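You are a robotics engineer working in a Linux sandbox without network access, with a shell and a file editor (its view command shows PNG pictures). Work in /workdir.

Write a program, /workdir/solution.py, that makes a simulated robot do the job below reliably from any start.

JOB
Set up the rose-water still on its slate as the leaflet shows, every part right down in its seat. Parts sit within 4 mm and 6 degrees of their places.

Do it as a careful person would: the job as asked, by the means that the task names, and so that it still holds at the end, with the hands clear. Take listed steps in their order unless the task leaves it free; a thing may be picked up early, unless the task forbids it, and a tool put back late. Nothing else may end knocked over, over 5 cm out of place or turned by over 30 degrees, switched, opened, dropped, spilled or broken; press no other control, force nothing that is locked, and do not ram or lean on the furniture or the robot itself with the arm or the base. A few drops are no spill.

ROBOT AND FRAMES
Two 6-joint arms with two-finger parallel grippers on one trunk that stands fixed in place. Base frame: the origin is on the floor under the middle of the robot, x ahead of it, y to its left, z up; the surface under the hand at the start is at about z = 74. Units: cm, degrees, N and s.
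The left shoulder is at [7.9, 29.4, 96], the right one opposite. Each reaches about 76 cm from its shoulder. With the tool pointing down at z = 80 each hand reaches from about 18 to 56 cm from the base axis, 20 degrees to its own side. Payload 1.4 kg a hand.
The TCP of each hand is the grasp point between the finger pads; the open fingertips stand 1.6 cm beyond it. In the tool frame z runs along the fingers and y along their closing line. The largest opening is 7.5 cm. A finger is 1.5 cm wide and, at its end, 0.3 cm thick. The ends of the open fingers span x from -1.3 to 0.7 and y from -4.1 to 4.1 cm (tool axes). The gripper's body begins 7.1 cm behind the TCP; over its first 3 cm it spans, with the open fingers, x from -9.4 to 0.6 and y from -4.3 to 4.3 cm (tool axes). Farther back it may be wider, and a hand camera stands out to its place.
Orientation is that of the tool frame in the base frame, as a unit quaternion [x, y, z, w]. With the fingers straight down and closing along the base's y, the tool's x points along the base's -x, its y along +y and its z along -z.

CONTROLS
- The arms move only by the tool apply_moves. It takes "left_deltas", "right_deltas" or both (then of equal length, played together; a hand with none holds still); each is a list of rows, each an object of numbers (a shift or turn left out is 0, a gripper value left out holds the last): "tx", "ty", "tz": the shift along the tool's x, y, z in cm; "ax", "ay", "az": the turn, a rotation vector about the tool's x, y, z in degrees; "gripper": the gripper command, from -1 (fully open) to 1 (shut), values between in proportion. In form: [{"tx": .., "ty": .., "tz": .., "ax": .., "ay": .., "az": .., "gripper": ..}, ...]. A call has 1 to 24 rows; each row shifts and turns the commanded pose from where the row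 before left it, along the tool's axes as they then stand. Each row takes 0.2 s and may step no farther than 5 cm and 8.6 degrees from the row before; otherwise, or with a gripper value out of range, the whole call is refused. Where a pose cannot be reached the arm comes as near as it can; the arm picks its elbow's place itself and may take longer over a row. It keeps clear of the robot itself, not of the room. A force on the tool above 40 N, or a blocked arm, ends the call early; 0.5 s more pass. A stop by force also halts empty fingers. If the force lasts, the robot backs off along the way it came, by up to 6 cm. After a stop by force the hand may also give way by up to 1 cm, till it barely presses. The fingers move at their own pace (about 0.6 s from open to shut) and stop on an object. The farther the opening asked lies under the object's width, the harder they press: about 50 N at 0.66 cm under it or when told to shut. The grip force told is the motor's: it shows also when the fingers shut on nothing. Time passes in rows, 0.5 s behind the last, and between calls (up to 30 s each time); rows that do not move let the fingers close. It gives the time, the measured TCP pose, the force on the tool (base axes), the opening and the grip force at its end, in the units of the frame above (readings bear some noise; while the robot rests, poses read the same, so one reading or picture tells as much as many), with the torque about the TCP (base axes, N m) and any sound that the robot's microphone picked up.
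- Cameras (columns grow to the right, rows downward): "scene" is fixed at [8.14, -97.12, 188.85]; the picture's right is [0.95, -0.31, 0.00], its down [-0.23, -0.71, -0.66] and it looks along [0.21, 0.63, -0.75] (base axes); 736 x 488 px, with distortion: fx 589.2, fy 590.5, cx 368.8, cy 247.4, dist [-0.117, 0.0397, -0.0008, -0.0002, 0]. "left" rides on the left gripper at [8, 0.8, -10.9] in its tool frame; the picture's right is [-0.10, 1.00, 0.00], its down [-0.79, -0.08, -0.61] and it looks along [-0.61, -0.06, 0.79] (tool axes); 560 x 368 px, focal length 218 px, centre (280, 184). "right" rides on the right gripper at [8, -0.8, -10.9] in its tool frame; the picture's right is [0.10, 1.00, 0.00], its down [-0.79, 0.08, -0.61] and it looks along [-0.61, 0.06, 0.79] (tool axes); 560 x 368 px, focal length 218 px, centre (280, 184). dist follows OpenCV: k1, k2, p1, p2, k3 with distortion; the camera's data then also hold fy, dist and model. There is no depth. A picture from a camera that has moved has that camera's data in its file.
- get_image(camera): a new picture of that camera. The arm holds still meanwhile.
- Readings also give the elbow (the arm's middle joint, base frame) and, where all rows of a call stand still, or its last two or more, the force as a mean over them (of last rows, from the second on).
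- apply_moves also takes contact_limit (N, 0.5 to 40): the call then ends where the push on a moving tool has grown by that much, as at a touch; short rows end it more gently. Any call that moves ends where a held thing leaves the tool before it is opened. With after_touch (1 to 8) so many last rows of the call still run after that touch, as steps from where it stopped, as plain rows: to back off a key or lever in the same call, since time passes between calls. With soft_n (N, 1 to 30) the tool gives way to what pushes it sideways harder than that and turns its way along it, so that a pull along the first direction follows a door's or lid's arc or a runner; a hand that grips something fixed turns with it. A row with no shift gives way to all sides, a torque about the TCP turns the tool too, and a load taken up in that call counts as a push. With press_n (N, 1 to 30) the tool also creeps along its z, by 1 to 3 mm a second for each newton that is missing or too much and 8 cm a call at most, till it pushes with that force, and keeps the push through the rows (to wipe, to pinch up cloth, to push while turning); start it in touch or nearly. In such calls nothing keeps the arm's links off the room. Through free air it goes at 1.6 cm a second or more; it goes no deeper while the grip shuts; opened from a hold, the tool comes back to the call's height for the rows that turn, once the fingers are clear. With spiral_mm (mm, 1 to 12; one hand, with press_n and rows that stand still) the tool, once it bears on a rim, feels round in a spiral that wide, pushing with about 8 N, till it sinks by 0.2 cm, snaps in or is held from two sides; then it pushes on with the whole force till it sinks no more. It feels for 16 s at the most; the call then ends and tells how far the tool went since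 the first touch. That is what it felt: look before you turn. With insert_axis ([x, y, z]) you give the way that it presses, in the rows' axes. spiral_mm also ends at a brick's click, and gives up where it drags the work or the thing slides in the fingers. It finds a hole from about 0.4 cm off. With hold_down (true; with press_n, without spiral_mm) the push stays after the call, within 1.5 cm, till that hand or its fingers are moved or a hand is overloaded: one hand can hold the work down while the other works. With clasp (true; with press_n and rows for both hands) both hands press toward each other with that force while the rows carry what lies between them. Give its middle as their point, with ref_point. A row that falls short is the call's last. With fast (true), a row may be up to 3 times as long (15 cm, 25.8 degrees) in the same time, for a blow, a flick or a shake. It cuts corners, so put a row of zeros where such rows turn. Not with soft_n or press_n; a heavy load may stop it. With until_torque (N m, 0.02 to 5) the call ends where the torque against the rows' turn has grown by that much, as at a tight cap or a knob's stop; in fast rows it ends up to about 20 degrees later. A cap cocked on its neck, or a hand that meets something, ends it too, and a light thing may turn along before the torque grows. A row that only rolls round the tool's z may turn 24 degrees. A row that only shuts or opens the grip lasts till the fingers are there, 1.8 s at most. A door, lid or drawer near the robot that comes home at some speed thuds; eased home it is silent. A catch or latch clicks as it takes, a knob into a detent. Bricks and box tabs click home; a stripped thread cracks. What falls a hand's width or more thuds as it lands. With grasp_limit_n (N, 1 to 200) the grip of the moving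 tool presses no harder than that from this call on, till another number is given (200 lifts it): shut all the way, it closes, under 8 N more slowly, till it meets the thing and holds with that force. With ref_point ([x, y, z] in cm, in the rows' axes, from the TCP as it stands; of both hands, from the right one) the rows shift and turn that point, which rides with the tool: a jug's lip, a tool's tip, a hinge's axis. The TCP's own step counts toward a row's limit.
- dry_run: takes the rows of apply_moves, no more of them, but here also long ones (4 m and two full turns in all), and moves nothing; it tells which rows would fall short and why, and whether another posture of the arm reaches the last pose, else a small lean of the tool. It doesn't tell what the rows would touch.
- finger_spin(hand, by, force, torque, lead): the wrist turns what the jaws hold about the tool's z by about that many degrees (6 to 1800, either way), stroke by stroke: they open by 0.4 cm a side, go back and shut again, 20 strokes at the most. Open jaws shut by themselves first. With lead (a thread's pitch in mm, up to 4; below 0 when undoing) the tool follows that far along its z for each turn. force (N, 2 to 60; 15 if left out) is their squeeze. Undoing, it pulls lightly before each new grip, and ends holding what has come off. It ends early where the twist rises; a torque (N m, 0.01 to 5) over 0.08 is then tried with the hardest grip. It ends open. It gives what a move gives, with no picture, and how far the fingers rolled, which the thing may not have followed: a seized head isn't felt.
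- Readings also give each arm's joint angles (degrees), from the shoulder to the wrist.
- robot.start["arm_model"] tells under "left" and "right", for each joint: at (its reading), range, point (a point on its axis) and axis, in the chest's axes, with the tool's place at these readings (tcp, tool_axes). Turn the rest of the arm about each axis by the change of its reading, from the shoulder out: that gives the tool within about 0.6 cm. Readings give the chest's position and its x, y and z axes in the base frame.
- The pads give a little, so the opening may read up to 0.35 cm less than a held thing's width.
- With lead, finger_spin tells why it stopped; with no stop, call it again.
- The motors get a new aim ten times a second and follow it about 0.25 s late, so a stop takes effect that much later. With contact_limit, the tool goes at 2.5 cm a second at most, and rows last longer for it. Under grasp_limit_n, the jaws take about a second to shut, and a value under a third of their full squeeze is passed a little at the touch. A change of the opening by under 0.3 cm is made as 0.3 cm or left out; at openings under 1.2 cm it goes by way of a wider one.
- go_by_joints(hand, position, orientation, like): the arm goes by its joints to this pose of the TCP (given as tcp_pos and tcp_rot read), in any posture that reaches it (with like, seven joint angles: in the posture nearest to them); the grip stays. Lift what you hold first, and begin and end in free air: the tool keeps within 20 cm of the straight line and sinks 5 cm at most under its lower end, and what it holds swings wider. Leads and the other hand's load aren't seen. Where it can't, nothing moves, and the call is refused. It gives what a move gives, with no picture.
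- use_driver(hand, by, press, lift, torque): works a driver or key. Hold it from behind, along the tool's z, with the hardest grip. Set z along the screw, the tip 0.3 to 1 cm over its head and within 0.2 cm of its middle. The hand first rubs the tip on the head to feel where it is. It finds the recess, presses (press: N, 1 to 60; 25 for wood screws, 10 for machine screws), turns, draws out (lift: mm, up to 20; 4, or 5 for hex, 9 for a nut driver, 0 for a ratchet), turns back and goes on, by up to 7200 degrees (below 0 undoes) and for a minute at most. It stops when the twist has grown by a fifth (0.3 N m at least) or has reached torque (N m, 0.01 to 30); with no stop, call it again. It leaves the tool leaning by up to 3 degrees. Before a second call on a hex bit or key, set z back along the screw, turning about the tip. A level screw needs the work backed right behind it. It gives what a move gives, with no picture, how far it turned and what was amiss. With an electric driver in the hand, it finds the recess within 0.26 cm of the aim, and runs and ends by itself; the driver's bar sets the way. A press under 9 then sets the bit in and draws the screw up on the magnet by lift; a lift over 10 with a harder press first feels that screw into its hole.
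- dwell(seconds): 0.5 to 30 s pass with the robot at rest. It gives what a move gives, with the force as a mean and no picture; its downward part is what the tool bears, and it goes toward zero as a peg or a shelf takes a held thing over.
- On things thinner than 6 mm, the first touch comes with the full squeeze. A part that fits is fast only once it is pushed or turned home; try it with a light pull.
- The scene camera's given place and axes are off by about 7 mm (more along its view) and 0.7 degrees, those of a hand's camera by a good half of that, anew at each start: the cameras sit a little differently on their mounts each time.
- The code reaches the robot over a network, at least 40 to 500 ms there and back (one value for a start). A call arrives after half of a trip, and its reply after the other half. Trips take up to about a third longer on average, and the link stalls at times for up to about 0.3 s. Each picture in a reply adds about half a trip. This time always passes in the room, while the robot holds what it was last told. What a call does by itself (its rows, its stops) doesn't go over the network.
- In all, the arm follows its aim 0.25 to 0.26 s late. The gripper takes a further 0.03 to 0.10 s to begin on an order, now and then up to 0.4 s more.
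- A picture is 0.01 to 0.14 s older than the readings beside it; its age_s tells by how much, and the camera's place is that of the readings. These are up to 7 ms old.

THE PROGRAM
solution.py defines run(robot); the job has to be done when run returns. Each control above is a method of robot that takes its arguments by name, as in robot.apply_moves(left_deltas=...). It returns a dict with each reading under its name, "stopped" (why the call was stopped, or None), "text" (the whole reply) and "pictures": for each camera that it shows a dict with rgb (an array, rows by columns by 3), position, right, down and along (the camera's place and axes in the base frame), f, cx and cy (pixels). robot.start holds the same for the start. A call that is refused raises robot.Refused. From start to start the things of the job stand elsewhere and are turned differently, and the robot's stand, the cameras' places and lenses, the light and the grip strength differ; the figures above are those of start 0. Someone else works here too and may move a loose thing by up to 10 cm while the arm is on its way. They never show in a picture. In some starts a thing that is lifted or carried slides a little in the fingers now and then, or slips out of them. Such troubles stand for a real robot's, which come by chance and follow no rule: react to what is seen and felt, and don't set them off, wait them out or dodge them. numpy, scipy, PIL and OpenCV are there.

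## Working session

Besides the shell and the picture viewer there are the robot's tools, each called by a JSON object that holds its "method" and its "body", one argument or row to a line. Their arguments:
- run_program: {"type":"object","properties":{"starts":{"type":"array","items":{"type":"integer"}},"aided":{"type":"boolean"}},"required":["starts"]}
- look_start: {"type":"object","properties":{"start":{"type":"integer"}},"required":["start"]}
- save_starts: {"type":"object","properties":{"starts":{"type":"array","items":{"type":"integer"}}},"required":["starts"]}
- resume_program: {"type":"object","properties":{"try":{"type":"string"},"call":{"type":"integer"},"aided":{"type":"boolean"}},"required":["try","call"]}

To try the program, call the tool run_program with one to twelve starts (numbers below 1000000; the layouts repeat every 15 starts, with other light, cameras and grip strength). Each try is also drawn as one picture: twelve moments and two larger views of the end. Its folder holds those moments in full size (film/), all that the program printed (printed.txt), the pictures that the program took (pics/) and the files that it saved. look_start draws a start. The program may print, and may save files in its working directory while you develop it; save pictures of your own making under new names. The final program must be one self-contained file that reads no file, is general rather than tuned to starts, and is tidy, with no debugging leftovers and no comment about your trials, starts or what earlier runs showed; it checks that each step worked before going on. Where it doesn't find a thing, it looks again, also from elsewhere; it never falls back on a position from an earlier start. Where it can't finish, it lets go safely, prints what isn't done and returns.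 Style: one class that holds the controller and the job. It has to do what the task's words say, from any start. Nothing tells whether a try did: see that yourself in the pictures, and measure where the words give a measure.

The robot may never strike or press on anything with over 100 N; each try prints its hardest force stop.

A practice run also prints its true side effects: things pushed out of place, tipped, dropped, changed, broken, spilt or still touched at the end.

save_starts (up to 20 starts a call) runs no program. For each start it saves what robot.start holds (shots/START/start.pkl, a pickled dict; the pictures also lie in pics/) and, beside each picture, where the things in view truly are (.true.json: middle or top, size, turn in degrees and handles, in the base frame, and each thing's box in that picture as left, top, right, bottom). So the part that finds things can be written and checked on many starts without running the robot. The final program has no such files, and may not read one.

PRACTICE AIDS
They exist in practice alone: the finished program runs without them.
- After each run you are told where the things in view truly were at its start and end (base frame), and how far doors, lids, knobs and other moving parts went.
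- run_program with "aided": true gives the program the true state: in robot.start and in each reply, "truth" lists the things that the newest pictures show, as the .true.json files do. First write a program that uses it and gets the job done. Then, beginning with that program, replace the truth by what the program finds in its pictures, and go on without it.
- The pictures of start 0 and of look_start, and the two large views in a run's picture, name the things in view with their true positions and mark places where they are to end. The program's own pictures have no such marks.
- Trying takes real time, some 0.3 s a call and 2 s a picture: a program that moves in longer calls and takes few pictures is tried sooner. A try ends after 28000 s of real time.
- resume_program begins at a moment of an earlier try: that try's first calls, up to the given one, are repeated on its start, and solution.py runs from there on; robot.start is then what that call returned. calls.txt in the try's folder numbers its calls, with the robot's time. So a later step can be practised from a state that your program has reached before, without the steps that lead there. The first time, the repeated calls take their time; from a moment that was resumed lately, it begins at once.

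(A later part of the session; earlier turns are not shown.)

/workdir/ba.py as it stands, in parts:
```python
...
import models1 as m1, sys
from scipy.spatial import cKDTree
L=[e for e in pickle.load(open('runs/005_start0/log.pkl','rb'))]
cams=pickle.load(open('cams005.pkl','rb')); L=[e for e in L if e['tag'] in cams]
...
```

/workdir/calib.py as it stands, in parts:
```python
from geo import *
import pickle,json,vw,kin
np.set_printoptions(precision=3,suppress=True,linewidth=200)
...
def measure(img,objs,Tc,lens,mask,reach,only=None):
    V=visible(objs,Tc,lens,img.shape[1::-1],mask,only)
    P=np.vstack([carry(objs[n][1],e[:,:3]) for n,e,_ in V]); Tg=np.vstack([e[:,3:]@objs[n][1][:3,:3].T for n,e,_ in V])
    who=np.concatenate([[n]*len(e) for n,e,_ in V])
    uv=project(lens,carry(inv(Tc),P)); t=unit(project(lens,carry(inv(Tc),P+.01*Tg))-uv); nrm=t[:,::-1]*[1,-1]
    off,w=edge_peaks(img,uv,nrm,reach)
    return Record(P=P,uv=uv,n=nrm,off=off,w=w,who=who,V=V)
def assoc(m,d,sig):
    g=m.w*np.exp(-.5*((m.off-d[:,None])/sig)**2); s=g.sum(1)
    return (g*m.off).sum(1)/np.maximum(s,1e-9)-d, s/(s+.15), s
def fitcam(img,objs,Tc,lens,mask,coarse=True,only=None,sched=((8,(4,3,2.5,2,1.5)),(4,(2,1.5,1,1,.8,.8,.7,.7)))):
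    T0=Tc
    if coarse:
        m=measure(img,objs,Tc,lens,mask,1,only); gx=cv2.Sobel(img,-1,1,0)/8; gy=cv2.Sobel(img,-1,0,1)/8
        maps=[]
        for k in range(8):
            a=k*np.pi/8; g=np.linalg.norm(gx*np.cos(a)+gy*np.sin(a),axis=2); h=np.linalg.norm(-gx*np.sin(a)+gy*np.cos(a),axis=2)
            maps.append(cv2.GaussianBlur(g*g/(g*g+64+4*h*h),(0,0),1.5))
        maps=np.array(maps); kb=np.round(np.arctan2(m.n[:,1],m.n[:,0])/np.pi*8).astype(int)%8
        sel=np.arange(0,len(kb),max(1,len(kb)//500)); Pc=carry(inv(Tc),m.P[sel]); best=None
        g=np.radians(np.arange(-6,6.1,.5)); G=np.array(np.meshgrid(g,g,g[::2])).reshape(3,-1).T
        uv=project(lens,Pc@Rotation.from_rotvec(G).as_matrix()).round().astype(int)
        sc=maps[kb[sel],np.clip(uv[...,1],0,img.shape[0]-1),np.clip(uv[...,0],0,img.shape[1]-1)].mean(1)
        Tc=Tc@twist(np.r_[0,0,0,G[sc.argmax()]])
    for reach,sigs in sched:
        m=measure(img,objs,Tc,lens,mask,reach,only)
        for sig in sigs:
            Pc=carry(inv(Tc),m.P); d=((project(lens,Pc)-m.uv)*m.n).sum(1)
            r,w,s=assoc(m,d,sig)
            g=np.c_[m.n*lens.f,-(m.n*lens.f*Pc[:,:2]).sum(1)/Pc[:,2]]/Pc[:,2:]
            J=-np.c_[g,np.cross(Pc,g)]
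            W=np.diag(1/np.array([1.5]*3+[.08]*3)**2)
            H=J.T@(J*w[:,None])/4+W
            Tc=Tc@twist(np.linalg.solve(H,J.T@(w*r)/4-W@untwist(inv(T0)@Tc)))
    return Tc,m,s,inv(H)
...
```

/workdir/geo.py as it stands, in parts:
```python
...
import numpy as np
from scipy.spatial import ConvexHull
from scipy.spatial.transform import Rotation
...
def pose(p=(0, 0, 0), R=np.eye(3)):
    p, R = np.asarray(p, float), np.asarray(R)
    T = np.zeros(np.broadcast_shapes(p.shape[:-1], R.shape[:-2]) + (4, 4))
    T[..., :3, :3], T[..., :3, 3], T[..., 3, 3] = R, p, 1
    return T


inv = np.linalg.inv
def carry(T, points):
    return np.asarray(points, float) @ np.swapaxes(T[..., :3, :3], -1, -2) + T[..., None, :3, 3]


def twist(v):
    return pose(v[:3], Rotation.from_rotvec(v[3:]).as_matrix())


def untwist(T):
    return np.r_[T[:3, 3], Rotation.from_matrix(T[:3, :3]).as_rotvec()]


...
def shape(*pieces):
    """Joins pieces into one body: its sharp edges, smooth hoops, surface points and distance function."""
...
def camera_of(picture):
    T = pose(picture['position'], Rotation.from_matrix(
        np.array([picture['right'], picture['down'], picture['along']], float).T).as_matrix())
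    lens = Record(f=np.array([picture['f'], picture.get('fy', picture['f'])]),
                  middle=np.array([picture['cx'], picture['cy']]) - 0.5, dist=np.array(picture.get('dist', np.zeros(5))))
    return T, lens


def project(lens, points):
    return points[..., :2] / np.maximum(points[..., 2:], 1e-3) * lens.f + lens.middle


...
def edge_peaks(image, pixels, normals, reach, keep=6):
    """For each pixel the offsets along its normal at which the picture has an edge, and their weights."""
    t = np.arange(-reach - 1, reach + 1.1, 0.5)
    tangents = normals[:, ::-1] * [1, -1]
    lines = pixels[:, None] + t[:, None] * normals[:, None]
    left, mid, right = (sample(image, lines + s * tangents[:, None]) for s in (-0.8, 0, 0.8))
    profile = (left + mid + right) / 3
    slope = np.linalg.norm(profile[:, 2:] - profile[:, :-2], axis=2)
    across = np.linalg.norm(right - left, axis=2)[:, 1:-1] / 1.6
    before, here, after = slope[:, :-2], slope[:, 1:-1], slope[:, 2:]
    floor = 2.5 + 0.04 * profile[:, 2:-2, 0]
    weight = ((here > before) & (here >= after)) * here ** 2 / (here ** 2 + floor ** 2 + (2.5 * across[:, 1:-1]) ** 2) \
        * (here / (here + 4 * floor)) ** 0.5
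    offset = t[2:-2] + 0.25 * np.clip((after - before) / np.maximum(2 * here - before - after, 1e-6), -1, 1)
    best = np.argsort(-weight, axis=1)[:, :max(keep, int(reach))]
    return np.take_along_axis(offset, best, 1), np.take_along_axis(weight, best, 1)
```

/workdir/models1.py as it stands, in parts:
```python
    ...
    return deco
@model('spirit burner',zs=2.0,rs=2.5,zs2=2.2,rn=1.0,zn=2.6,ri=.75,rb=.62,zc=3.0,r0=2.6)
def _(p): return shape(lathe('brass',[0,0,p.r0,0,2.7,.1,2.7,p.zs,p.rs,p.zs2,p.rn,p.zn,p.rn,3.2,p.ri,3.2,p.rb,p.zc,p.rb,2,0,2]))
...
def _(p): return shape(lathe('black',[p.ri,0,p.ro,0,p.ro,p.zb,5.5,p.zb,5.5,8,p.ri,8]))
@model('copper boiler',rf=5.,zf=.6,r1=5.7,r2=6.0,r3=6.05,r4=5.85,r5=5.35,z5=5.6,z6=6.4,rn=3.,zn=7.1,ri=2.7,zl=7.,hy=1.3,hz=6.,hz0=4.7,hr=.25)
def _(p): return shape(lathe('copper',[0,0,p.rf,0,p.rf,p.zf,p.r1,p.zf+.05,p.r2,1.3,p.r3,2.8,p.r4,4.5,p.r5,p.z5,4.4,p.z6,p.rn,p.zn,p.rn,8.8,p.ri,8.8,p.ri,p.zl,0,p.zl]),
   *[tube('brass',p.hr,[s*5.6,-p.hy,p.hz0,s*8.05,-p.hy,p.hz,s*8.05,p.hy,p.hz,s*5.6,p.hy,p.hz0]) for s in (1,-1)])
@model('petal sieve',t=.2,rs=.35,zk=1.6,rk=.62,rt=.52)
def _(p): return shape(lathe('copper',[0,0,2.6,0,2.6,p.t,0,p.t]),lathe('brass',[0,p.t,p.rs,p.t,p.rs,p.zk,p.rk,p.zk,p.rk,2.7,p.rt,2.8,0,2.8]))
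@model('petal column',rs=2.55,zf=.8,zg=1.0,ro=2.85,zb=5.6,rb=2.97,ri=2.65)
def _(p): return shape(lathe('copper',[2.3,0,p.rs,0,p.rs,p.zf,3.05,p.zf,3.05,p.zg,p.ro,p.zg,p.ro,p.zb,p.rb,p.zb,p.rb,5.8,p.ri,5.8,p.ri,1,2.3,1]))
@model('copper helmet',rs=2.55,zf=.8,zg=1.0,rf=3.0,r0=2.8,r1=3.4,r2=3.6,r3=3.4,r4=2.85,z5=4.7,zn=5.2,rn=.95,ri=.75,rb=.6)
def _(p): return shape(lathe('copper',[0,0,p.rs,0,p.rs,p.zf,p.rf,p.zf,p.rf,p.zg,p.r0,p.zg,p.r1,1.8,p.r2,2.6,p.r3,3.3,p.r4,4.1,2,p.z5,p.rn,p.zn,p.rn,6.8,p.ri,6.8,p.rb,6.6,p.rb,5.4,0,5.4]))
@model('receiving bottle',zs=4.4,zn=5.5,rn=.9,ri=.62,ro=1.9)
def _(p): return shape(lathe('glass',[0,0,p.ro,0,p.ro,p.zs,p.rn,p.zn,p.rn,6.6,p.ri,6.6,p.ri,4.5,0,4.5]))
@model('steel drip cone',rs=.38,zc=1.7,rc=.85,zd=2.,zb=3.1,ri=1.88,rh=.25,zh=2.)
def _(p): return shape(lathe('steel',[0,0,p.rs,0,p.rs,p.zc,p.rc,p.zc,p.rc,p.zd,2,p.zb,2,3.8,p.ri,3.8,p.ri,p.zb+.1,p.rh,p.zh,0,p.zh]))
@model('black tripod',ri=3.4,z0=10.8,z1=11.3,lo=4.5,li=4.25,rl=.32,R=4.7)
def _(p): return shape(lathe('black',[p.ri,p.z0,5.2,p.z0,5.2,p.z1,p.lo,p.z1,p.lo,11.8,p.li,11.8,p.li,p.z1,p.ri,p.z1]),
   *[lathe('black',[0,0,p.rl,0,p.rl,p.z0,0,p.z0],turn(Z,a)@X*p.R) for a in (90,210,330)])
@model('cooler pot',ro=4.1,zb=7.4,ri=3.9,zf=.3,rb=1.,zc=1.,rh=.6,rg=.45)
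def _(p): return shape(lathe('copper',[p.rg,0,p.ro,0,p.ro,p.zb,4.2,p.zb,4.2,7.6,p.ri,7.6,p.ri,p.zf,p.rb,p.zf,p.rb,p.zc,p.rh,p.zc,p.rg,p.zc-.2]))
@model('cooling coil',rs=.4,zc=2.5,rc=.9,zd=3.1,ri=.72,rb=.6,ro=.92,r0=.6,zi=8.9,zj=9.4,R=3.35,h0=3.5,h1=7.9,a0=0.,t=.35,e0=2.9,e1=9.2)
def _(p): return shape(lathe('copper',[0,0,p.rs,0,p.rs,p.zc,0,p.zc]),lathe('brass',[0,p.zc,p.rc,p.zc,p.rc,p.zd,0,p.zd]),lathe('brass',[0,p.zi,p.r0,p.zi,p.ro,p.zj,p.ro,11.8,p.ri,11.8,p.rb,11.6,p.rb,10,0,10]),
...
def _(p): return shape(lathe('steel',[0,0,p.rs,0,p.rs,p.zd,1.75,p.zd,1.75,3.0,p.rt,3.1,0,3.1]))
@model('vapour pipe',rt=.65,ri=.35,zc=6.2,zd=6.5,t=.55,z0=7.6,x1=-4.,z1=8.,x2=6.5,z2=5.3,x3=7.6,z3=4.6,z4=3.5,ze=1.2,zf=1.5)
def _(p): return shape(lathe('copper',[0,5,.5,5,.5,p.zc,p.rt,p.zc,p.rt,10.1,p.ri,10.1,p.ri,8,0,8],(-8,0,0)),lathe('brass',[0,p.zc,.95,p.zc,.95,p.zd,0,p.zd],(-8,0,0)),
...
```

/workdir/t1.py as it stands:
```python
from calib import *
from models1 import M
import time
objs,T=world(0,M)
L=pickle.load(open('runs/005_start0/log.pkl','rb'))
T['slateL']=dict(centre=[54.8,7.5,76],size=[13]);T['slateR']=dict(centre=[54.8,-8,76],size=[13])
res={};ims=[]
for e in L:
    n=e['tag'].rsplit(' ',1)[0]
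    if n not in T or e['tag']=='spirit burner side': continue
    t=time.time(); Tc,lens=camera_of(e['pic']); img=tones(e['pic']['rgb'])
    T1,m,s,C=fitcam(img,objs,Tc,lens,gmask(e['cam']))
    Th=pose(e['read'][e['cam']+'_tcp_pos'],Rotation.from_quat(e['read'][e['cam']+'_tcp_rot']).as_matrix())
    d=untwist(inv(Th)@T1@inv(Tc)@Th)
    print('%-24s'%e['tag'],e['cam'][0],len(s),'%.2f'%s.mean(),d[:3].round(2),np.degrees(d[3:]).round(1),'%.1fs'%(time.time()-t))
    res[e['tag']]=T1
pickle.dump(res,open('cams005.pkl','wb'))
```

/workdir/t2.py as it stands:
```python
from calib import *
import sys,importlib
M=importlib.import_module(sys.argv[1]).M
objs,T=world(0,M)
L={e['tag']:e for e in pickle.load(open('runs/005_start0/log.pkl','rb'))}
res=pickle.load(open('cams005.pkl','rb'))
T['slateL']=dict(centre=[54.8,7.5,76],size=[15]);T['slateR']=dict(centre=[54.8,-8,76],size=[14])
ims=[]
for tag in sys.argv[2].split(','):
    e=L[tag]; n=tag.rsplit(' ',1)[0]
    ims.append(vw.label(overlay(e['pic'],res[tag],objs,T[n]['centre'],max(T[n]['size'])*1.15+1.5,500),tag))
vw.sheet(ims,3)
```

View /workdir/v/a.png

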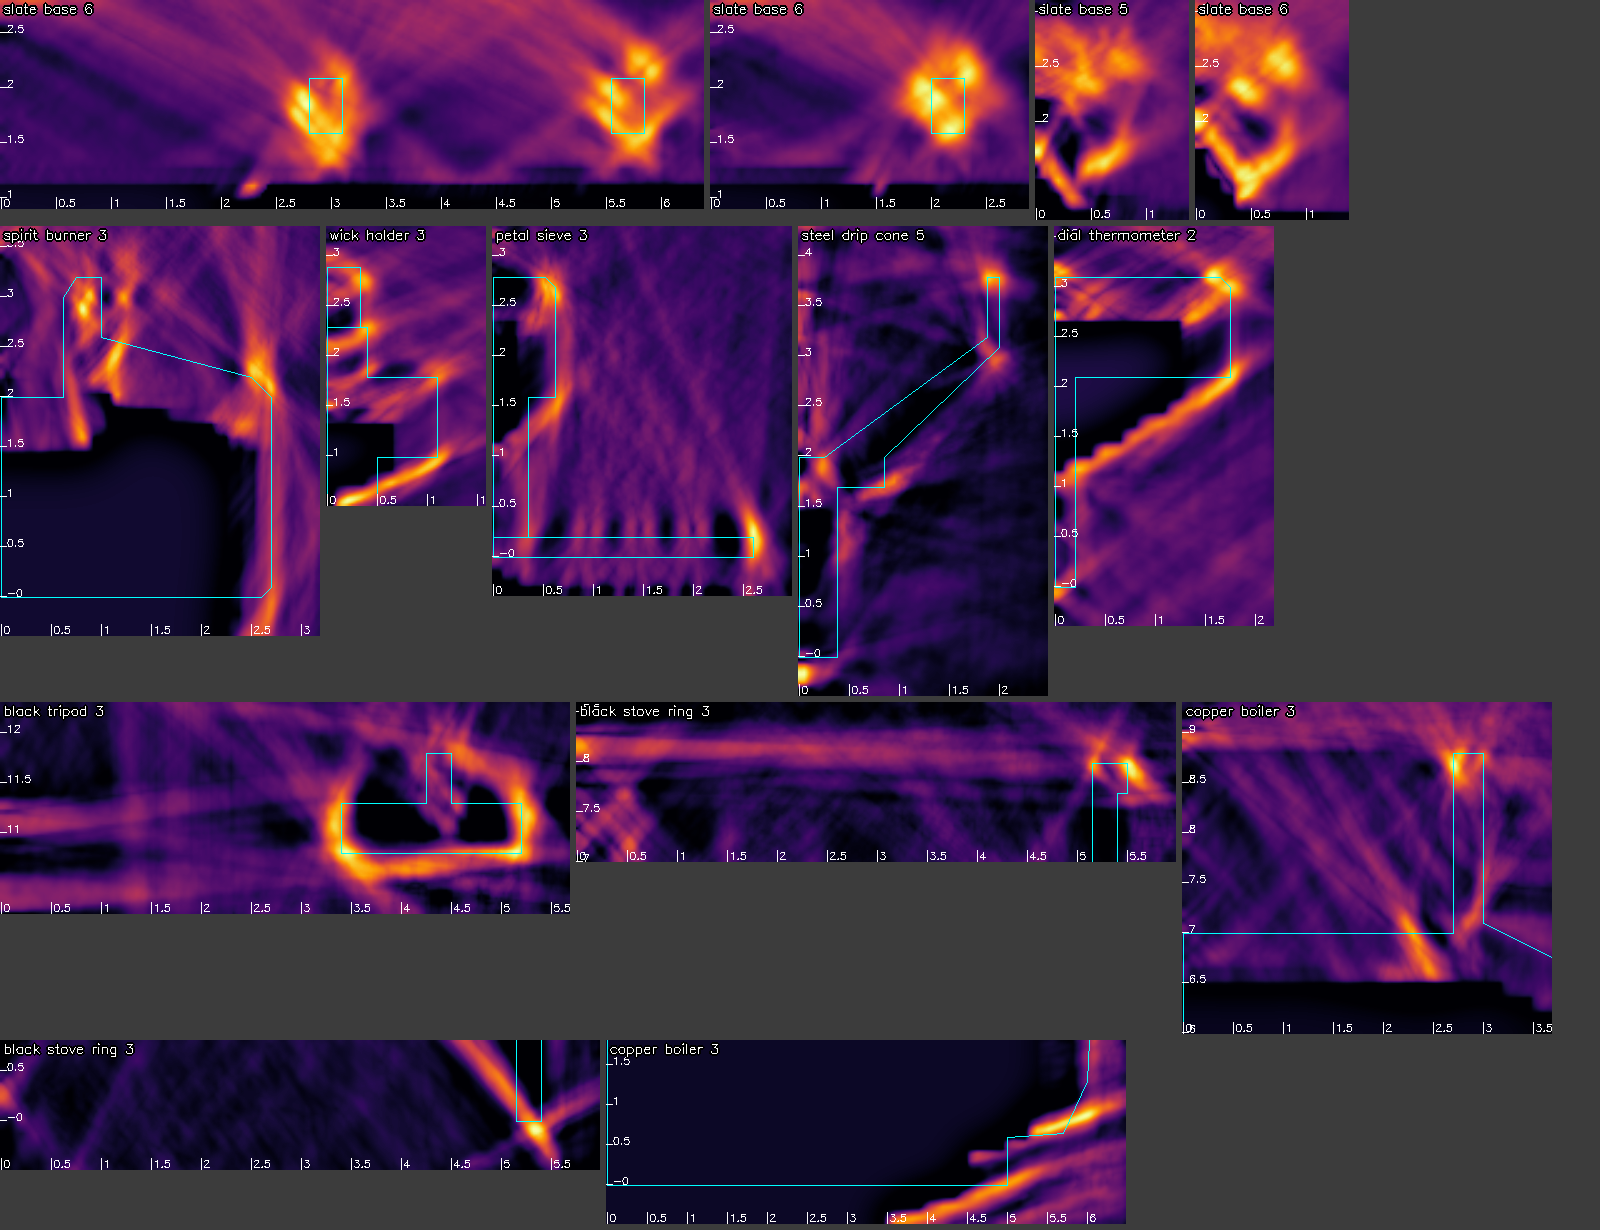

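```bash
cd /workdir; python3 - <<'EOF'
s=open('geo.py').read()
s=s.replace("""    weight = ((here > before) & (here >= after)) * here""","""    halo = here < 0.4 * maximum_filter1d(here, 11, axis=1)
    weight = ((here > before) & (here >= after) & ~halo) * here""").replace("from scipy.spatial import ConvexHull","from scipy.ndimage import maximum_filter1d\nfrom scipy.spatial import ConvexHull")
open('geo.py','w').write(s)
s=open('models1.py').read()
s=s.replace("zs=2.0,rs=2.5,zs2=2.2,rn=1.0,zn=2.6,ri=.75,rb=.62,zc=3.0,r0=2.6","zs=2.1,rs=2.55,zs2=2.3,rn=1.1,zn=2.6,ri=.85,rb=.75,zc=3.05,r0=2.6")
s=s.replace("rs=.38,zc=1.7,rc=.85,zd=2.,zb=3.1,ri=1.88,rh=.25,zh=2.","rs=.45,zc=1.8,rc=1.0,zd=2.,zb=3.0,ri=1.88,rh=.27,zh=1.9")
s=s.replace("rf=5.,zf=.6,r1=5.7,r2=6.0,r3=6.05,r4=5.85,r5=5.35,z5=5.6,z6=6.4,rn=3.,zn=7.1,ri=2.7,zl=7.,hy=1.3,hz=6.,hz0=4.7,hr=.25","rf=4.95,zf=.8,r1=5.8,r2=5.95,r3=6.05,r4=5.85,r5=5.5,z5=5.6,z6=6.45,rn=2.95,zn=7.1,ri=2.7,zl=7.,hy=1.4,hz=5.8,hz0=4.75,hr=.22")
s=s.replace("rs=2.55,zf=.8,zg=1.0,ro=2.85,zb=5.6,rb=2.97,ri=2.65","rs=2.6,zf=.8,zg=1.0,ro=2.87,zb=5.6,rb=2.97,ri=2.68").replace("rs=2.55,zf=.8,zg=1.0,rf=3.0,r0=2.8","rs=2.6,zf=.8,zg=1.0,rf=3.05,r0=2.85")
s=s.replace("t=.2,rs=.35,zk=1.6,rk=.62,rt=.52","t=.25,rs=.35,zk=1.55,rk=.6,rt=.52").replace("lo=4.5,li=4.25","lo=4.6,li=4.3").replace("ro=4.1,zb=7.4,ri=3.9,zf=.3,rb=1.,zc=1.,rh=.6,rg=.45","ro=4.12,zb=7.4,ri=3.95,zf=.3,rb=1.1,zc=1.,rh=.68,rg=.52")
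s=s.replace("rs=.4,zc=2.5,rc=.9,zd=3.1,ri=.72,rb=.6,ro=.92,r0=.6,zi=8.9,zj=9.4,R=3.35,h0=3.5,h1=7.9,a0=0.,t=.35","rs=.43,zc=2.6,rc=1.,zd=3.2,ri=.78,rb=.65,ro=.95,r0=.65,zi=8.9,zj=9.4,R=3.35,h0=3.7,h1=7.8,a0=0.,t=.35")
s=s.replace("rt=.65,ri=.35,zc=6.2,zd=6.5,t=.55,z0=7.6,x1=-4.,z1=8.,x2=6.5,z2=5.3,x3=7.6,z3=4.6,z4=3.5,ze=1.2,zf=1.5","rt=.65,ri=.38,zc=6.2,zd=6.55,t=.57,z0=7.6,x1=-4.,z1=8.,x2=6.6,z2=5.4,x3=7.6,z3=4.7,z4=3.55,ze=1.2,zf=1.55")
s=s.replace("zs=4.4,zn=5.5,rn=.9,ri=.62,ro=1.9","zs=4.25,zn=5.45,rn=.92,ri=.65,ro=1.88")
open('models1.py','w').write(s)
EOF
rm poses005.pkl; python3 t1.py > t1.out; python3 ba.py "[1.5,1.2,1,.8]" | grep -E '^[0-9]'; rm params.pkl
python3 t4.py "[('petal column',(0,0,0),3.5,-.4,6.3,85),('copper helmet',(0,0,0),4,-.4,7.3,85),('receiving bottle',(0,0,0),2.3,-.4,7.1,85),('cooler pot',(0,0,0),4.6,-.4,8.1,75),('cooling coil',(0,0,0),1.5,8.4,12.3,100),('spirit burner',(0,0,0),3.2,-.4,3.7,100),('vapour pipe',(-8,0,0),1.4,5.6,10.6,100),('vapour pipe',(8,0,0),1.4,0.5,3,100),('cooling coil',(0,0,0),1.5,-.4,4,100),('slate base',(8.5,0,0),2.9,.9,2.8,110)]"; cp v/a.png v/b.png;  python3 t2.py models1 "spirit burner mid,copper boiler top,black tripod mid,receiving bottle side,slateR mid,vapour pipe side"
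```

```text
0 1.5 0.6240896625836019
1 1.2 0.5551766517908834
2 1 0.5014844145500987
3 0.8 0.4417031370201175
```

View /workdir/v/b.png

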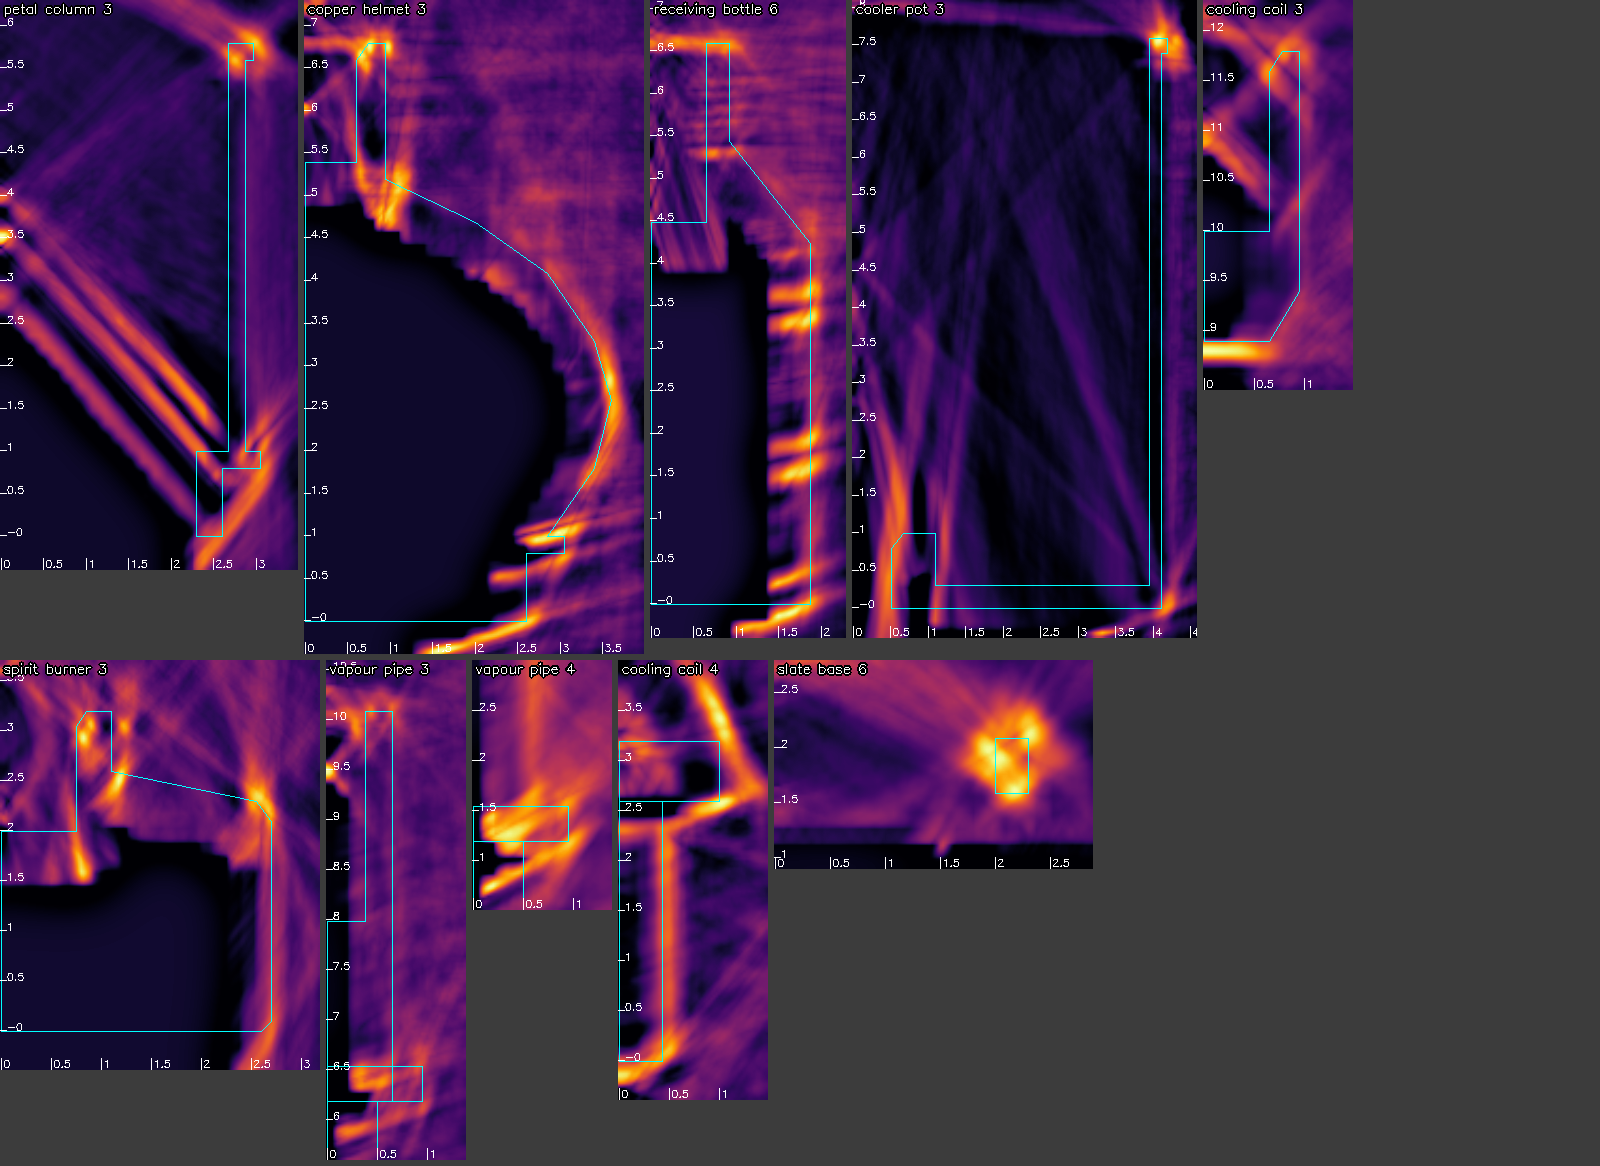

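View /workdir/v/a.png

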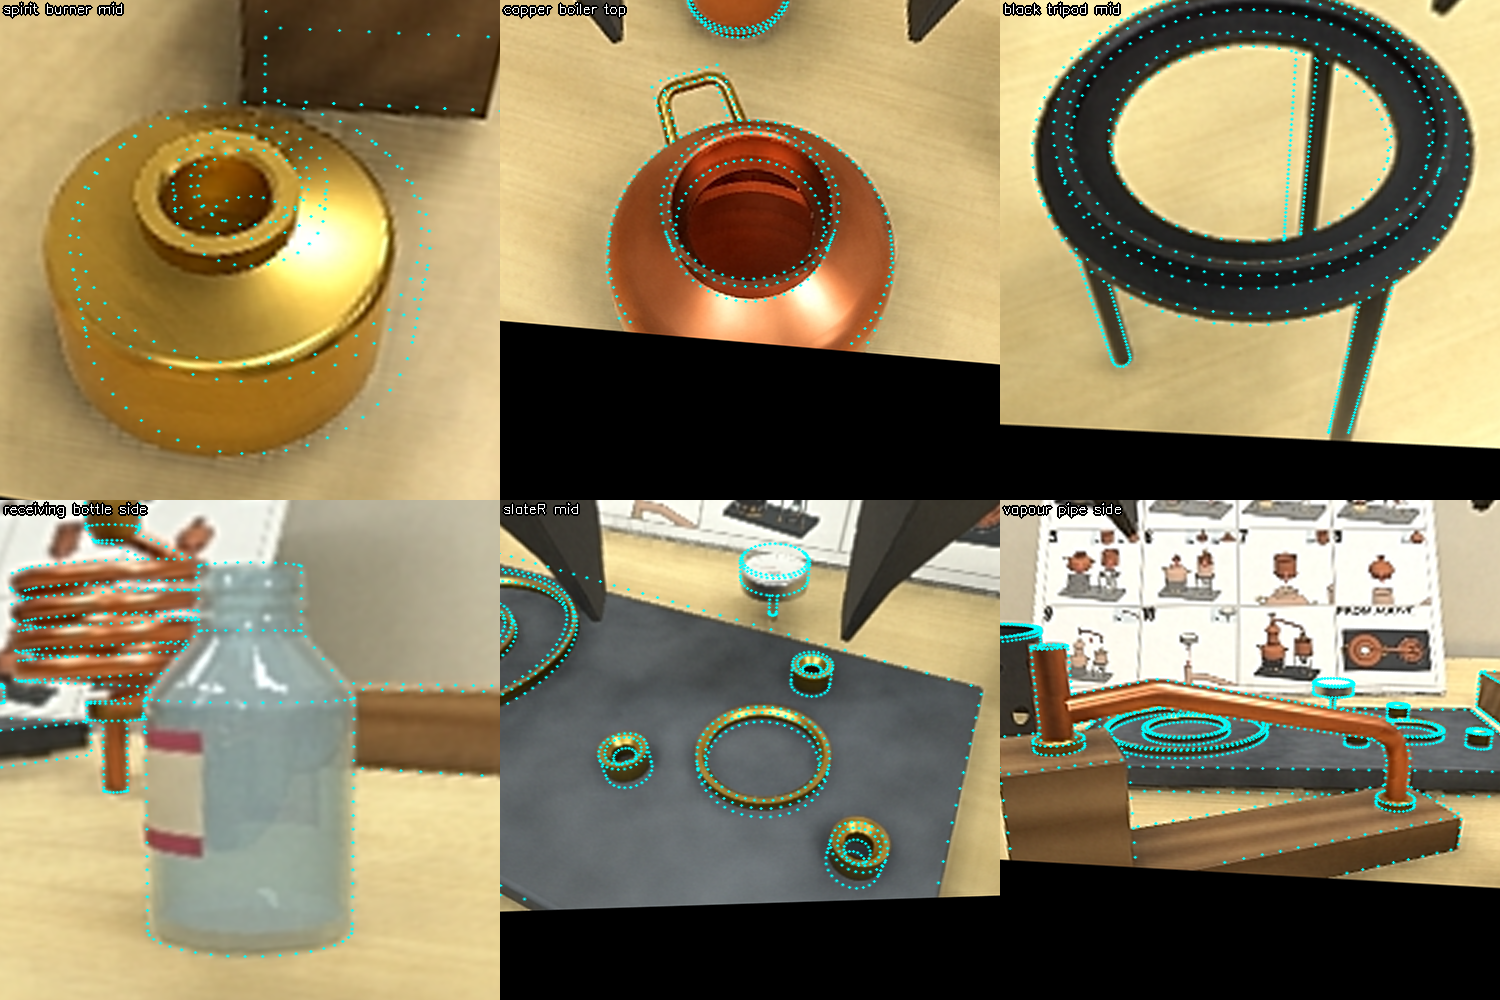

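```bash
cd /workdir; cat >> geo.py <<'EOF'


def edge_maps(image):
    """How clearly each pixel lies on an edge of each of eight directions, at three blurs."""
    gx, gy = cv2.Sobel(image, -1, 1, 0) / 8, cv2.Sobel(image, -1, 0, 1) / 8
    xx, xy, yy = (gx * gx).sum(2), (gx * gy).sum(2), (gy * gy).sum(2)
    floor = (3 + 0.05 * image[..., 0]) ** 2
    maps = []
    for a in np.arange(8) * np.pi / 8:
        along = xx * np.cos(a) ** 2 + xy * np.sin(2 * a) + yy * np.sin(a) ** 2
        maps.append((along / (along + floor + 6 * (xx + yy - along))).astype(np.float32))
    return {blur: np.array([cv2.GaussianBlur(m, (0, 0), blur) - cv2.GaussianBlur(m, (0, 0), 3 * blur + 2) for m in maps])
            for blur in (3.5, 2, 1)}
EOF
python3 - <<'EOF'
s=open('calib.py').read()
s=s.replace("""    off,w=edge_peaks(img,uv,nrm,reach)
    return Record(P=P,uv=uv,n=nrm,off=off,w=w,who=who,V=V)""","""    off,w=edge_peaks(img,uv,nrm,reach)
    crowd=1/cKDTree(uv).query_ball_point(uv,2.5,return_length=True)
    return Record(P=P,uv=uv,n=nrm,off=off,w=w,who=who,V=V,crowd=crowd)""").replace("s/(s+.15), s","m.crowd*s/(s+.15), s").replace("import pickle,","from scipy.spatial import cKDTree\nimport pickle,")
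a=s.index("        m=measure(img,objs,Tc,lens,mask,1,only); gx"); b=s.index("    for reach,sigs in sched:")
s=s[:a]+"""        maps=edge_maps(img); rng=np.random.default_rng(0); sd=np.array([.7]*3+[.05]*3)*coarse; x=np.zeros((1,6)); 
        m=measure(img,objs,Tc,lens,mask,1,only); kb=np.round(np.arctan2(m.n[:,1],m.n[:,0])/np.pi*8).astype(int)%8
        sel=rng.random(len(kb))<m.crowd*500/m.crowd.sum(); Pc=carry(inv(Tc),m.P[sel]); kb=kb[sel]
        for i,(blur,N) in enumerate(((3.5,4000),(3.5,2000),(3.5,1500),(2,1500),(2,1500),(2,1000),(1,1000),(1,1000))):
            x=rng.normal(size=(N,6))*sd if i==0 else np.vstack([x,x[rng.integers(len(x),size=N)]+rng.normal(size=(N,6))@np.linalg.cholesky(np.cov(x.T)+np.diag(sd**2)*1e-4).T*.6])
            uv=project(lens,(Pc-x[:,None,:3])@Rotation.from_rotvec(x[:,3:]).as_matrix()).round().astype(int)
            sc=maps[blur][kb,np.clip(uv[...,1],0,img.shape[0]-1),np.clip(uv[...,0],0,img.shape[1]-1)].mean(1)
            x=x[np.argsort(-sc)[:40]]
        Tc=Tc@twist(x[:5].mean(0))
"""+s[b:]
s=s.replace("sched=((8,(4,3,2.5,2,1.5)),(4,(2,1.5,1,1,.8,.8,.7,.7)))","sched=((4,(1.5,1.5,1,1,.8,.8,.7,.7)),)")
open('calib.py','w').write(s)
s=open('models1.py').read()
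s=s.replace("rn=1.1,zn=2.6,ri=.85,rb=.75","rn=1.2,zn=2.6,ri=.9,rb=.78")
open('models1.py','w').write(s)
EOF
python3 t1.py | cut -c1-90; cat > t5.py <<'EOF'
from calib import *
from scipy.optimize import least_squares
L=[e for e in pickle.load(open('runs/005_start0/log.pkl','rb'))]
cams=pickle.load(open('cams005.pkl','rb'))
def joints(h,q):
    s=1 if h=='left' else -1
    p,R,(sh,el,wr,w)=kin.fk(h,q); B=kin.rot(Z,-s*q[0]); y=B@Y
    ax=[-s*Z,y,y,y,s*(B@kin.rot(Y,q[1]+q[2]+q[3]-180))@X,-s*R[:,2]]
    return np.array([[6,30*s,96],sh,el,wr,w,w]),np.array(ax),p,R
def torque(h,q):
    pts,ax,p,R=joints(h,q); w=pts[4]
    coms=[((pts[1]+pts[2])/2,1.4,2),((pts[2]+pts[3])/2,.9,3),((pts[3]+w)/2,.45,4),(w+R@[0,0,3],.4,5),(w+R@[.7,0,8],.6,6)]
    return np.array([sum(ax[j]@np.cross((c-pts[j])/100,[0,0,-9.81*m]) for c,m,k in coms if j<k) for j in range(6)])
for h in ('left','right'):
    D=[]
    for e in L:
        if e['cam']!=h or e['tag'] not in cams: continue
        Tr,_=camera_of(e['pic']); Th=pose(e['read'][h+'_tcp_pos'],Rotation.from_quat(e['read'][h+'_tcp_rot']).as_matrix())
        q=kin.ik(h,Th[:3,3],Th[:3,:3]); Tt=cams[e['tag']]@inv(Tr)@Th
        D.append((e['tag'],q,kin.ik(h,Tt[:3,3],Tt[:3,:3]),torque(h,q),inv(Th)@Tr,cams[e['tag']]))
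    def res(x):
        out=[]
        for tag,q,_,tq,Mt,Tc in D:
            p,R,_=kin.fk(h,q+x[:6]+x[6:12]*tq); d=untwist(inv(pose(p,R)@Mt@twist(np.r_[x[12:15],np.radians(x[15:18])]))@Tc)
            out.append(np.r_[d[:3]/.1,np.degrees(d[3:])/.3])
        return np.r_[np.ravel(out),x/np.r_[[3]*6,[1]*6,[.3]*3,[.3]*3]]
    r=least_squares(res,np.zeros(18),loss='soft_l1'); print(h,r.x.reshape(3,6).round(2)); R=r.fun[:-18].reshape(-1,6)*np.r_[[.1]*3,[.3]*3]
    for (tag,q,qt,tq,_,_),d in zip(D,R): print('%-24s'%tag,q.round(0),tq[1:].round(1),d.round(2))
EOF
python3 t5.py
```

```text
spirit burner mid        l 1899 0.41 [-0.69 -0.81 -0.7 ] [-2.9 -1.5 -0.3] 1.0s
spirit burner top        l 2087 0.45 [ 0.12 -0.7  -0.27] [ 1.1 -3.7 -1.1] 0.8s
copper helmet side       l 1968 0.43 [-0.12 -0.44 -1.19] [-2.   0.1  1.5] 1.0s
copper helmet mid        l 3020 0.47 [-0.24 -0.54 -0.98] [-0.6 -3.6 -1.2] 1.1s
copper helmet top        l 2278 0.43 [-0.09 -0.52 -0.37] [-0.9 -3.6 -1.1] 0.8s
vapour pipe side         l 2964 0.47 [-0.29 -1.15 -1.64] [ 1.4 -2.1 -3.6] 1.0s
vapour pipe mid          l 2662 0.48 [-0.52 -1.33 -0.66] [-1.1 -3.2 -1.2] 0.8s
vapour pipe top          l 2322 0.51 [-0.42 -1.32 -0.42] [-1.1 -3.3 -1.2] 0.8s
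petal sieve side         l 1972 0.42 [-0.36 -0.61 -1.16] [-0.8 -3.4 -1.2] 0.9s
petal sieve mid          l 1686 0.45 [-0.22 -0.66 -0.85] [-0.8 -4.  -1.1] 0.7s
petal sieve top          l 1348 0.43 [-0.54 -0.61 -0.53] [-3.4 -1.1 -1. ] 0.6s
copper boiler side       l 3142 0.41 [ 0.44 -0.4  -1.17] [-1.4  0.9  1.6] 1.3s
copper boiler mid        l 936 0.41 [-0.4   0.1  -0.92] [-0.5 -3.4 -1.5] 0.5s
copper boiler top        l 909 0.43 [-0.37  0.13 -0.54] [-0.5 -2.9 -1.5] 0.5s
slateL side              l 2512 0.43 [-0.64 -0.94 -1.  ] [-1.8 -2.4 -0.3] 1.0s
slateL mid               l 1430 0.46 [-0.16 -1.03 -0.75] [-0.8 -3.3 -1.1] 0.7s
slateL top               l 1383 0.47 [-0.18 -1.07 -0.79] [-0.8 -3.4 -1.1] 0.7s
black stove ring side    l 1092 0.39 [-0.76 -0.43 -1.58] [ 0.6 -3.3 -2.4] 0.6s
black stove ring mid     l 808 0.37 [-0.48 -0.64 -0.68] [-0.5 -2.2 -1.1] 0.6s
black stove ring top     l 666 0.38 [-0.45 -0.62 -0.64] [-0.3 -2.  -1.3] 0.5s
petal column side        l 304 0.51 [-0.55  0.13 -1.11] [ 1.  -2.  -1.8] 0.3s
petal column mid         l 265 0.44 [-0.22  0.31 -1.32] [ 0.8 -3.9 -1.4] 0.3s
petal column top         l 284 0.56 [-0.79  0.19 -0.86] [-0.4 -1.5 -1.1] 0.4s
cooler pot side          r 1541 0.37 [-0.77 -0.31 -1.17] [ 1.7 -4.6 -0.3] 1.0s
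cooler pot mid           r 2751 0.39 [ 0.32  0.36 -0.37] [-2.8 -2.3  2.4] 0.9s
cooler pot top           r 2675 0.41 [0.38 0.06 0.29] [-3.3 -2.6  2.9] 0.8s
receiving bottle side    r 2393 0.43 [-0.99 -0.77 -1.25] [ 0.5 -6.   0. ] 1.1s
receiving bottle mid     r 1722 0.40 [-0.27 -0.42 -0.54] [-3.8 -3.4  2.9] 0.8s
receiving bottle top     r 2187 0.40 [ 0.11 -0.52 -0.1 ] [-1.9 -5.1  3.2] 0.8s
black tripod side        r 1552 0.44 [-0.86 -0.64 -1.05] [-2.4 -4.9  1.2] 0.7s
black tripod mid         r 1006 0.46 [-0.43 -0.74 -0.6 ] [-4.2 -3.4  3.2] 0.5s
black tripod top         r 864 0.43 [-0.43 -0.83 -0.58] [-4.4 -3.2  3.3] 0.5s
steel drip cone side     r 1313 0.41 [-0.09 -0.17 -0.53] [-4.  -0.8  3.1] 0.7s
steel drip cone mid      r 2178 0.40 [ 0.08 -0.58 -0.84] [-0.7 -5.   2.1] 0.9s
steel drip cone top      r 829 0.40 [-0.52 -0.51 -0.49] [-5.2 -0.8  3.2] 0.6s
cooling coil side        r 1752 0.41 [-0.4  -0.17 -1.1 ] [-3.1 -2.8  1.5] 0.8s
cooling coil mid         r 1881 0.46 [ 0.21 -0.29 -0.46] [-3.4 -3.1  2.5] 0.7s
cooling coil top         r 1809 0.46 [ 0.23 -0.31 -0.47] [-3.3 -3.1  2.5] 0.7s
slateR side              r 1921 0.35 [ 0.17 -0.23 -0.83] [-2.1 -3.3  1.4] 0.9s
slateR mid               r 1585 0.40 [ 0.54 -0.38 -0.31] [-2.8 -2.8  2.2] 0.7s
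slateR top               r 1630 0.42 [ 0.54 -0.43 -0.31] [-2.8 -2.8  2.2] 0.7s
dial thermometer side    r 1203 0.40 [ 0.54 -0.5  -0.55] [-2.7 -3.1  2. ] 0.6s
dial thermometer mid     r 960 0.43 [ 0.47 -0.29  0.07] [-3.2 -2.4  2.3] 0.6s
wick holder side         r 421 0.42 [ 0.08 -0.65 -0.06] [-3.7  0.3  3.4] 0.5s
wick holder mid          r 338 0.45 [ 0.14 -0.45 -0.11] [-4.  -0.8  2.8] 0.4s
left [[ 0.4  -2.47  2.08 -4.27  0.87  1.54]
 [ 0.    0.1   0.16  0.32  0.87  0.  ]
 [-0.47  0.56 -0.71 -0.36  0.06  0.12]]
spirit burner mid        [ 24.  10. 133.  18.  74. -38.] [5.5 4.1 0.5 0.1 0. ] [-0.43  0.44  0.55  0.83  0.2   0.12]
spirit burner top        [18. 30. 98. 52. 90. 33.] [ 8.2  4.3 -0.   0.  -0. ] [ 0.06 -0.7  -0.03 -0.27 -0.08 -0.12]
copper helmet side       [-36.   7. 160.  -3.  31. -72.] [3.4 2.5 0.3 0.5 0. ] [-0.04  0.11 -0.06 -0.09  0.23 -0.38]
copper helmet mid        [  6.  -1. 136.  20.  91.   2.] [ 4.4  4.6  0.6 -0.  -0. ] [ 0.03  0.09 -0.04  0.06 -0.06 -0.01]
copper helmet top        [ 6. 29. 97. 54. 90.  1.] [ 8.1  4.3 -0.  -0.   0. ] [ 0.01 -0.48 -0.04 -0.1   0.07  0.04]
vapour pipe side         [ 72.   8. 131.  12. 146.  56.] [ 5.5  4.4  0.6 -0.4 -0. ] [-0.6   0.21 -0.27 -0.3  -0.14  0.3 ]
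vapour pipe mid          [ 42.  16. 103.  35.  91.   1.] [ 7.4  5.1  0.6 -0.   0. ] [-0.77  0.11  0.37  0.07  0.3   0.29]
vapour pipe top          [42. 31. 78. 55. 91.  1.] [ 9.1  5.   0.4 -0.   0. ] [-0.75 -0.19  0.22 -0.08  0.31  0.27]
petal sieve side         [ 11.  18. 128.   4.  91.   1.] [ 6.7  4.2  0.7 -0.   0. ] [-0.03 -0.01  0.08  0.04  0.06  0.14]
petal sieve mid          [ 11.  29. 108.  18.  91.   1.] [ 8.4  4.5  0.6 -0.   0. ] [-0.06 -0.39  0.12 -0.73  0.12  0.23]
petal sieve top          [ 18.  46.  83.  47.  86. -50.] [10.   4.3  0.1  0.   0. ] [-0.46  0.09  0.34  0.55  0.42  0.28]
copper boiler side       [ -53.   36.  106.   47.   31. -101.] [ 8.2  3.5 -0.2  0.5  0. ] [ 0.02 -0.07 -0.41 -0.29  0.11  0.16]
copper boiler mid        [-17.  20. 104.  30.  90.   1.] [ 7.8  5.   0.6 -0.  -0. ] [ 0.72  0.01  0.07 -0.14  0.09 -0.33]
copper boiler top        [-17.  42.  66.  61.  90.   1.] [10.2  4.9  0.2  0.  -0. ] [ 0.77 -0.25 -0.07  0.17  0.01 -0.5 ]
slateL side              [ 21.  37. 103.   3.  75. -19.] [9.4 4.7 0.9 0.1 0. ] [-0.3   0.14  0.36  0.15  0.03  0.31]
slateL mid               [26. 59. 54. 41. 90.  1.] [12.   5.2  0.6 -0.   0. ] [-0.33 -0.37 -0.22 -0.51  0.02  0.14]
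slateL top               [26. 61. 49. 45. 90.  1.] [12.2  5.3  0.6 -0.  -0. ] [-0.37 -0.36 -0.29 -0.63  0.08  0.2 ]
black stove ring side    [ 17.  27. 126. -23. 116.  20.] [ 7.7  4.2  1.1 -0.2 -0. ] [ 0.17  0.02  0.16 -0.31 -0.17  0.06]
black stove ring mid     [ 6. 50. 59. 45. 91.  1.] [11.3  5.3  0.6 -0.  -0. ] [ 0.13  0.08  0.05  0.62 -0.19 -0.12]
black stove ring top     [ 6. 56. 48. 51. 91.  1.] [11.8  5.3  0.6 -0.   0. ] [ 0.17  0.02 -0.04  0.72 -0.27 -0.33]
petal column side        [-15.  55.  58.  39. 101.  21.] [11.8  5.3  0.7 -0.1 -0. ] [ 1.19  0.42 -0.13  0.78 -0.53 -0.65]
petal column mid         [-18.  58.  53.  34.  91.   0.] [12.2  5.5  0.8 -0.   0. ] [ 1.27 -0.24 -0.59 -1.37 -0.92 -1.04]
petal column top         [-18.  55.  42.  51.  90.   0.] [11.9  5.4  0.7 -0.   0. ] [ 1.03  0.45 -0.04  1.15 -0.36 -0.18]
right [[-1.4  -1.75  0.42 -2.94 -3.76  1.22]
 [ 0.    0.1   0.3   0.48  1.74  0.01]
 [-0.39 -0.16 -0.65 -1.39  0.01  0.1 ]]
cooler pot side          [-10.   7. 158.  -3.  32. -70.] [3.6 2.7 0.4 0.5 0. ] [ 0.55  0.3  -0.05  0.11 -0.47  0.02]
cooler pot mid           [ 31.   0. 132.  22.  91.   2.] [ 4.8  4.7  0.6 -0.   0. ] [ 0.43 -0.04  0.06  1.06 -0.32 -0.45]
cooler pot top           [31. 31. 91. 57. 90.  2.] [ 8.6  4.4 -0.  -0.   0. ] [ 0.31 -0.63  0.15  0.79 -0.6  -0.18]
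receiving bottle side    [-46.  11. 158. -18.  34. -57.] [4.  2.6 0.6 0.4 0. ] [-0.12  0.04 -0.01 -1.24 -0.3   0.38]
receiving bottle mid     [-12.   5. 131.  18.  90.   1.] [ 5.3  4.6  0.6 -0.  -0. ] [-0.43  0.18  0.27 -0.06  0.07  0.48]
receiving bottle top     [ -4.  34.  97.  48.  90. -30.] [ 8.6  4.1 -0.  -0.  -0. ] [-0.03 -0.32 -0.04  0.12 -0.63  0.2 ]
black tripod side        [-46.   6. 161. -41.  58. -21.] [4.1 3.3 1.1 0.2 0. ] [-0.61  0.01  0.24 -0.56  0.29  0.92]
black tripod mid         [-27.  21.  96.  43.  90.   1.] [ 7.9  5.1  0.5  0.  -0. ] [-0.56  0.4   0.18 -0.36  0.17  0.93]
black tripod top         [-27.  38.  69.  63.  90.   0.] [ 9.7  4.9  0.2  0.  -0. ] [-0.53  0.37 -0.04 -0.19  0.11  0.95]
steel drip cone side     [ 17.  10. 163. -40. 123.  27.] [ 4.1  2.7  1.  -0.2 -0. ] [-0.54 -0.06  0.1   0.62  0.51 -0.06]
steel drip cone mid      [ -5.  24. 112.  23.  74. -38.] [7.7 4.4 0.5 0.1 0. ] [-0.05  0.01 -0.17  0.03 -0.47 -0.21]
steel drip cone top      [-12.  52.  73.  55.  90.  33.] [10.6  4.3 -0.   0.  -0. ] [-0.55  0.28  0.2   0.18  0.33  0.97]
cooling coil side        [ 10.  13. 153. -47.  92.   1.] [ 5.2  3.4  1.3 -0.  -0. ] [-0.12  0.19 -0.02  0.59  0.56 -0.16]
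cooling coil mid         [ 9. 31. 81. 47. 91.  1.] [ 9.2  5.1  0.5 -0.   0. ] [ 0.07 -0.1  -0.15 -0.18 -0.04 -0.18]
cooling coil top         [ 9. 35. 75. 50. 91.  1.] [ 9.7  5.2  0.5 -0.   0. ] [ 0.11 -0.12 -0.21 -0.21 -0.07 -0.18]
slateR side              [ 20.  36. 104.   3.  75. -19.] [9.3 4.7 0.9 0.1 0. ] [ 0.18  0.05  0.08  0.63  0.31 -0.39]
slateR mid               [25. 59. 56. 41. 91.  1.] [11.9  5.2  0.6 -0.   0. ] [ 0.3  -0.36 -0.27 -0.16 -0.22 -0.61]
slateR top               [25. 61. 49. 44. 91.  1.] [12.2  5.3  0.6 -0.   0. ] [ 0.28 -0.36 -0.32 -0.22 -0.21 -0.62]
dial thermometer side    [25. 63. 51. 32. 91.  1.] [12.4  5.4  0.8 -0.   0. ] [ 0.27 -0.22 -0.37 -0.67 -0.06 -0.72]
dial thermometer mid     [25. 67. 34. 44. 91.  1.] [12.8  5.5  0.8 -0.   0. ] [ 0.44 -0.41  0.03 -0.08  0.13 -0.12]
wick holder side         [ 18.  58.  61.  29. 123.  40.] [12.   5.3  0.7 -0.2  0. ] [-0.35  0.21  0.08 -0.27  0.18  0.77]
wick holder mid          [ 12.  64.  40.  44. 103.  20.] [12.5  5.4  0.7 -0.1  0. ] [ 0.    0.06 -0.06  0.17  0.33  0.45]
```

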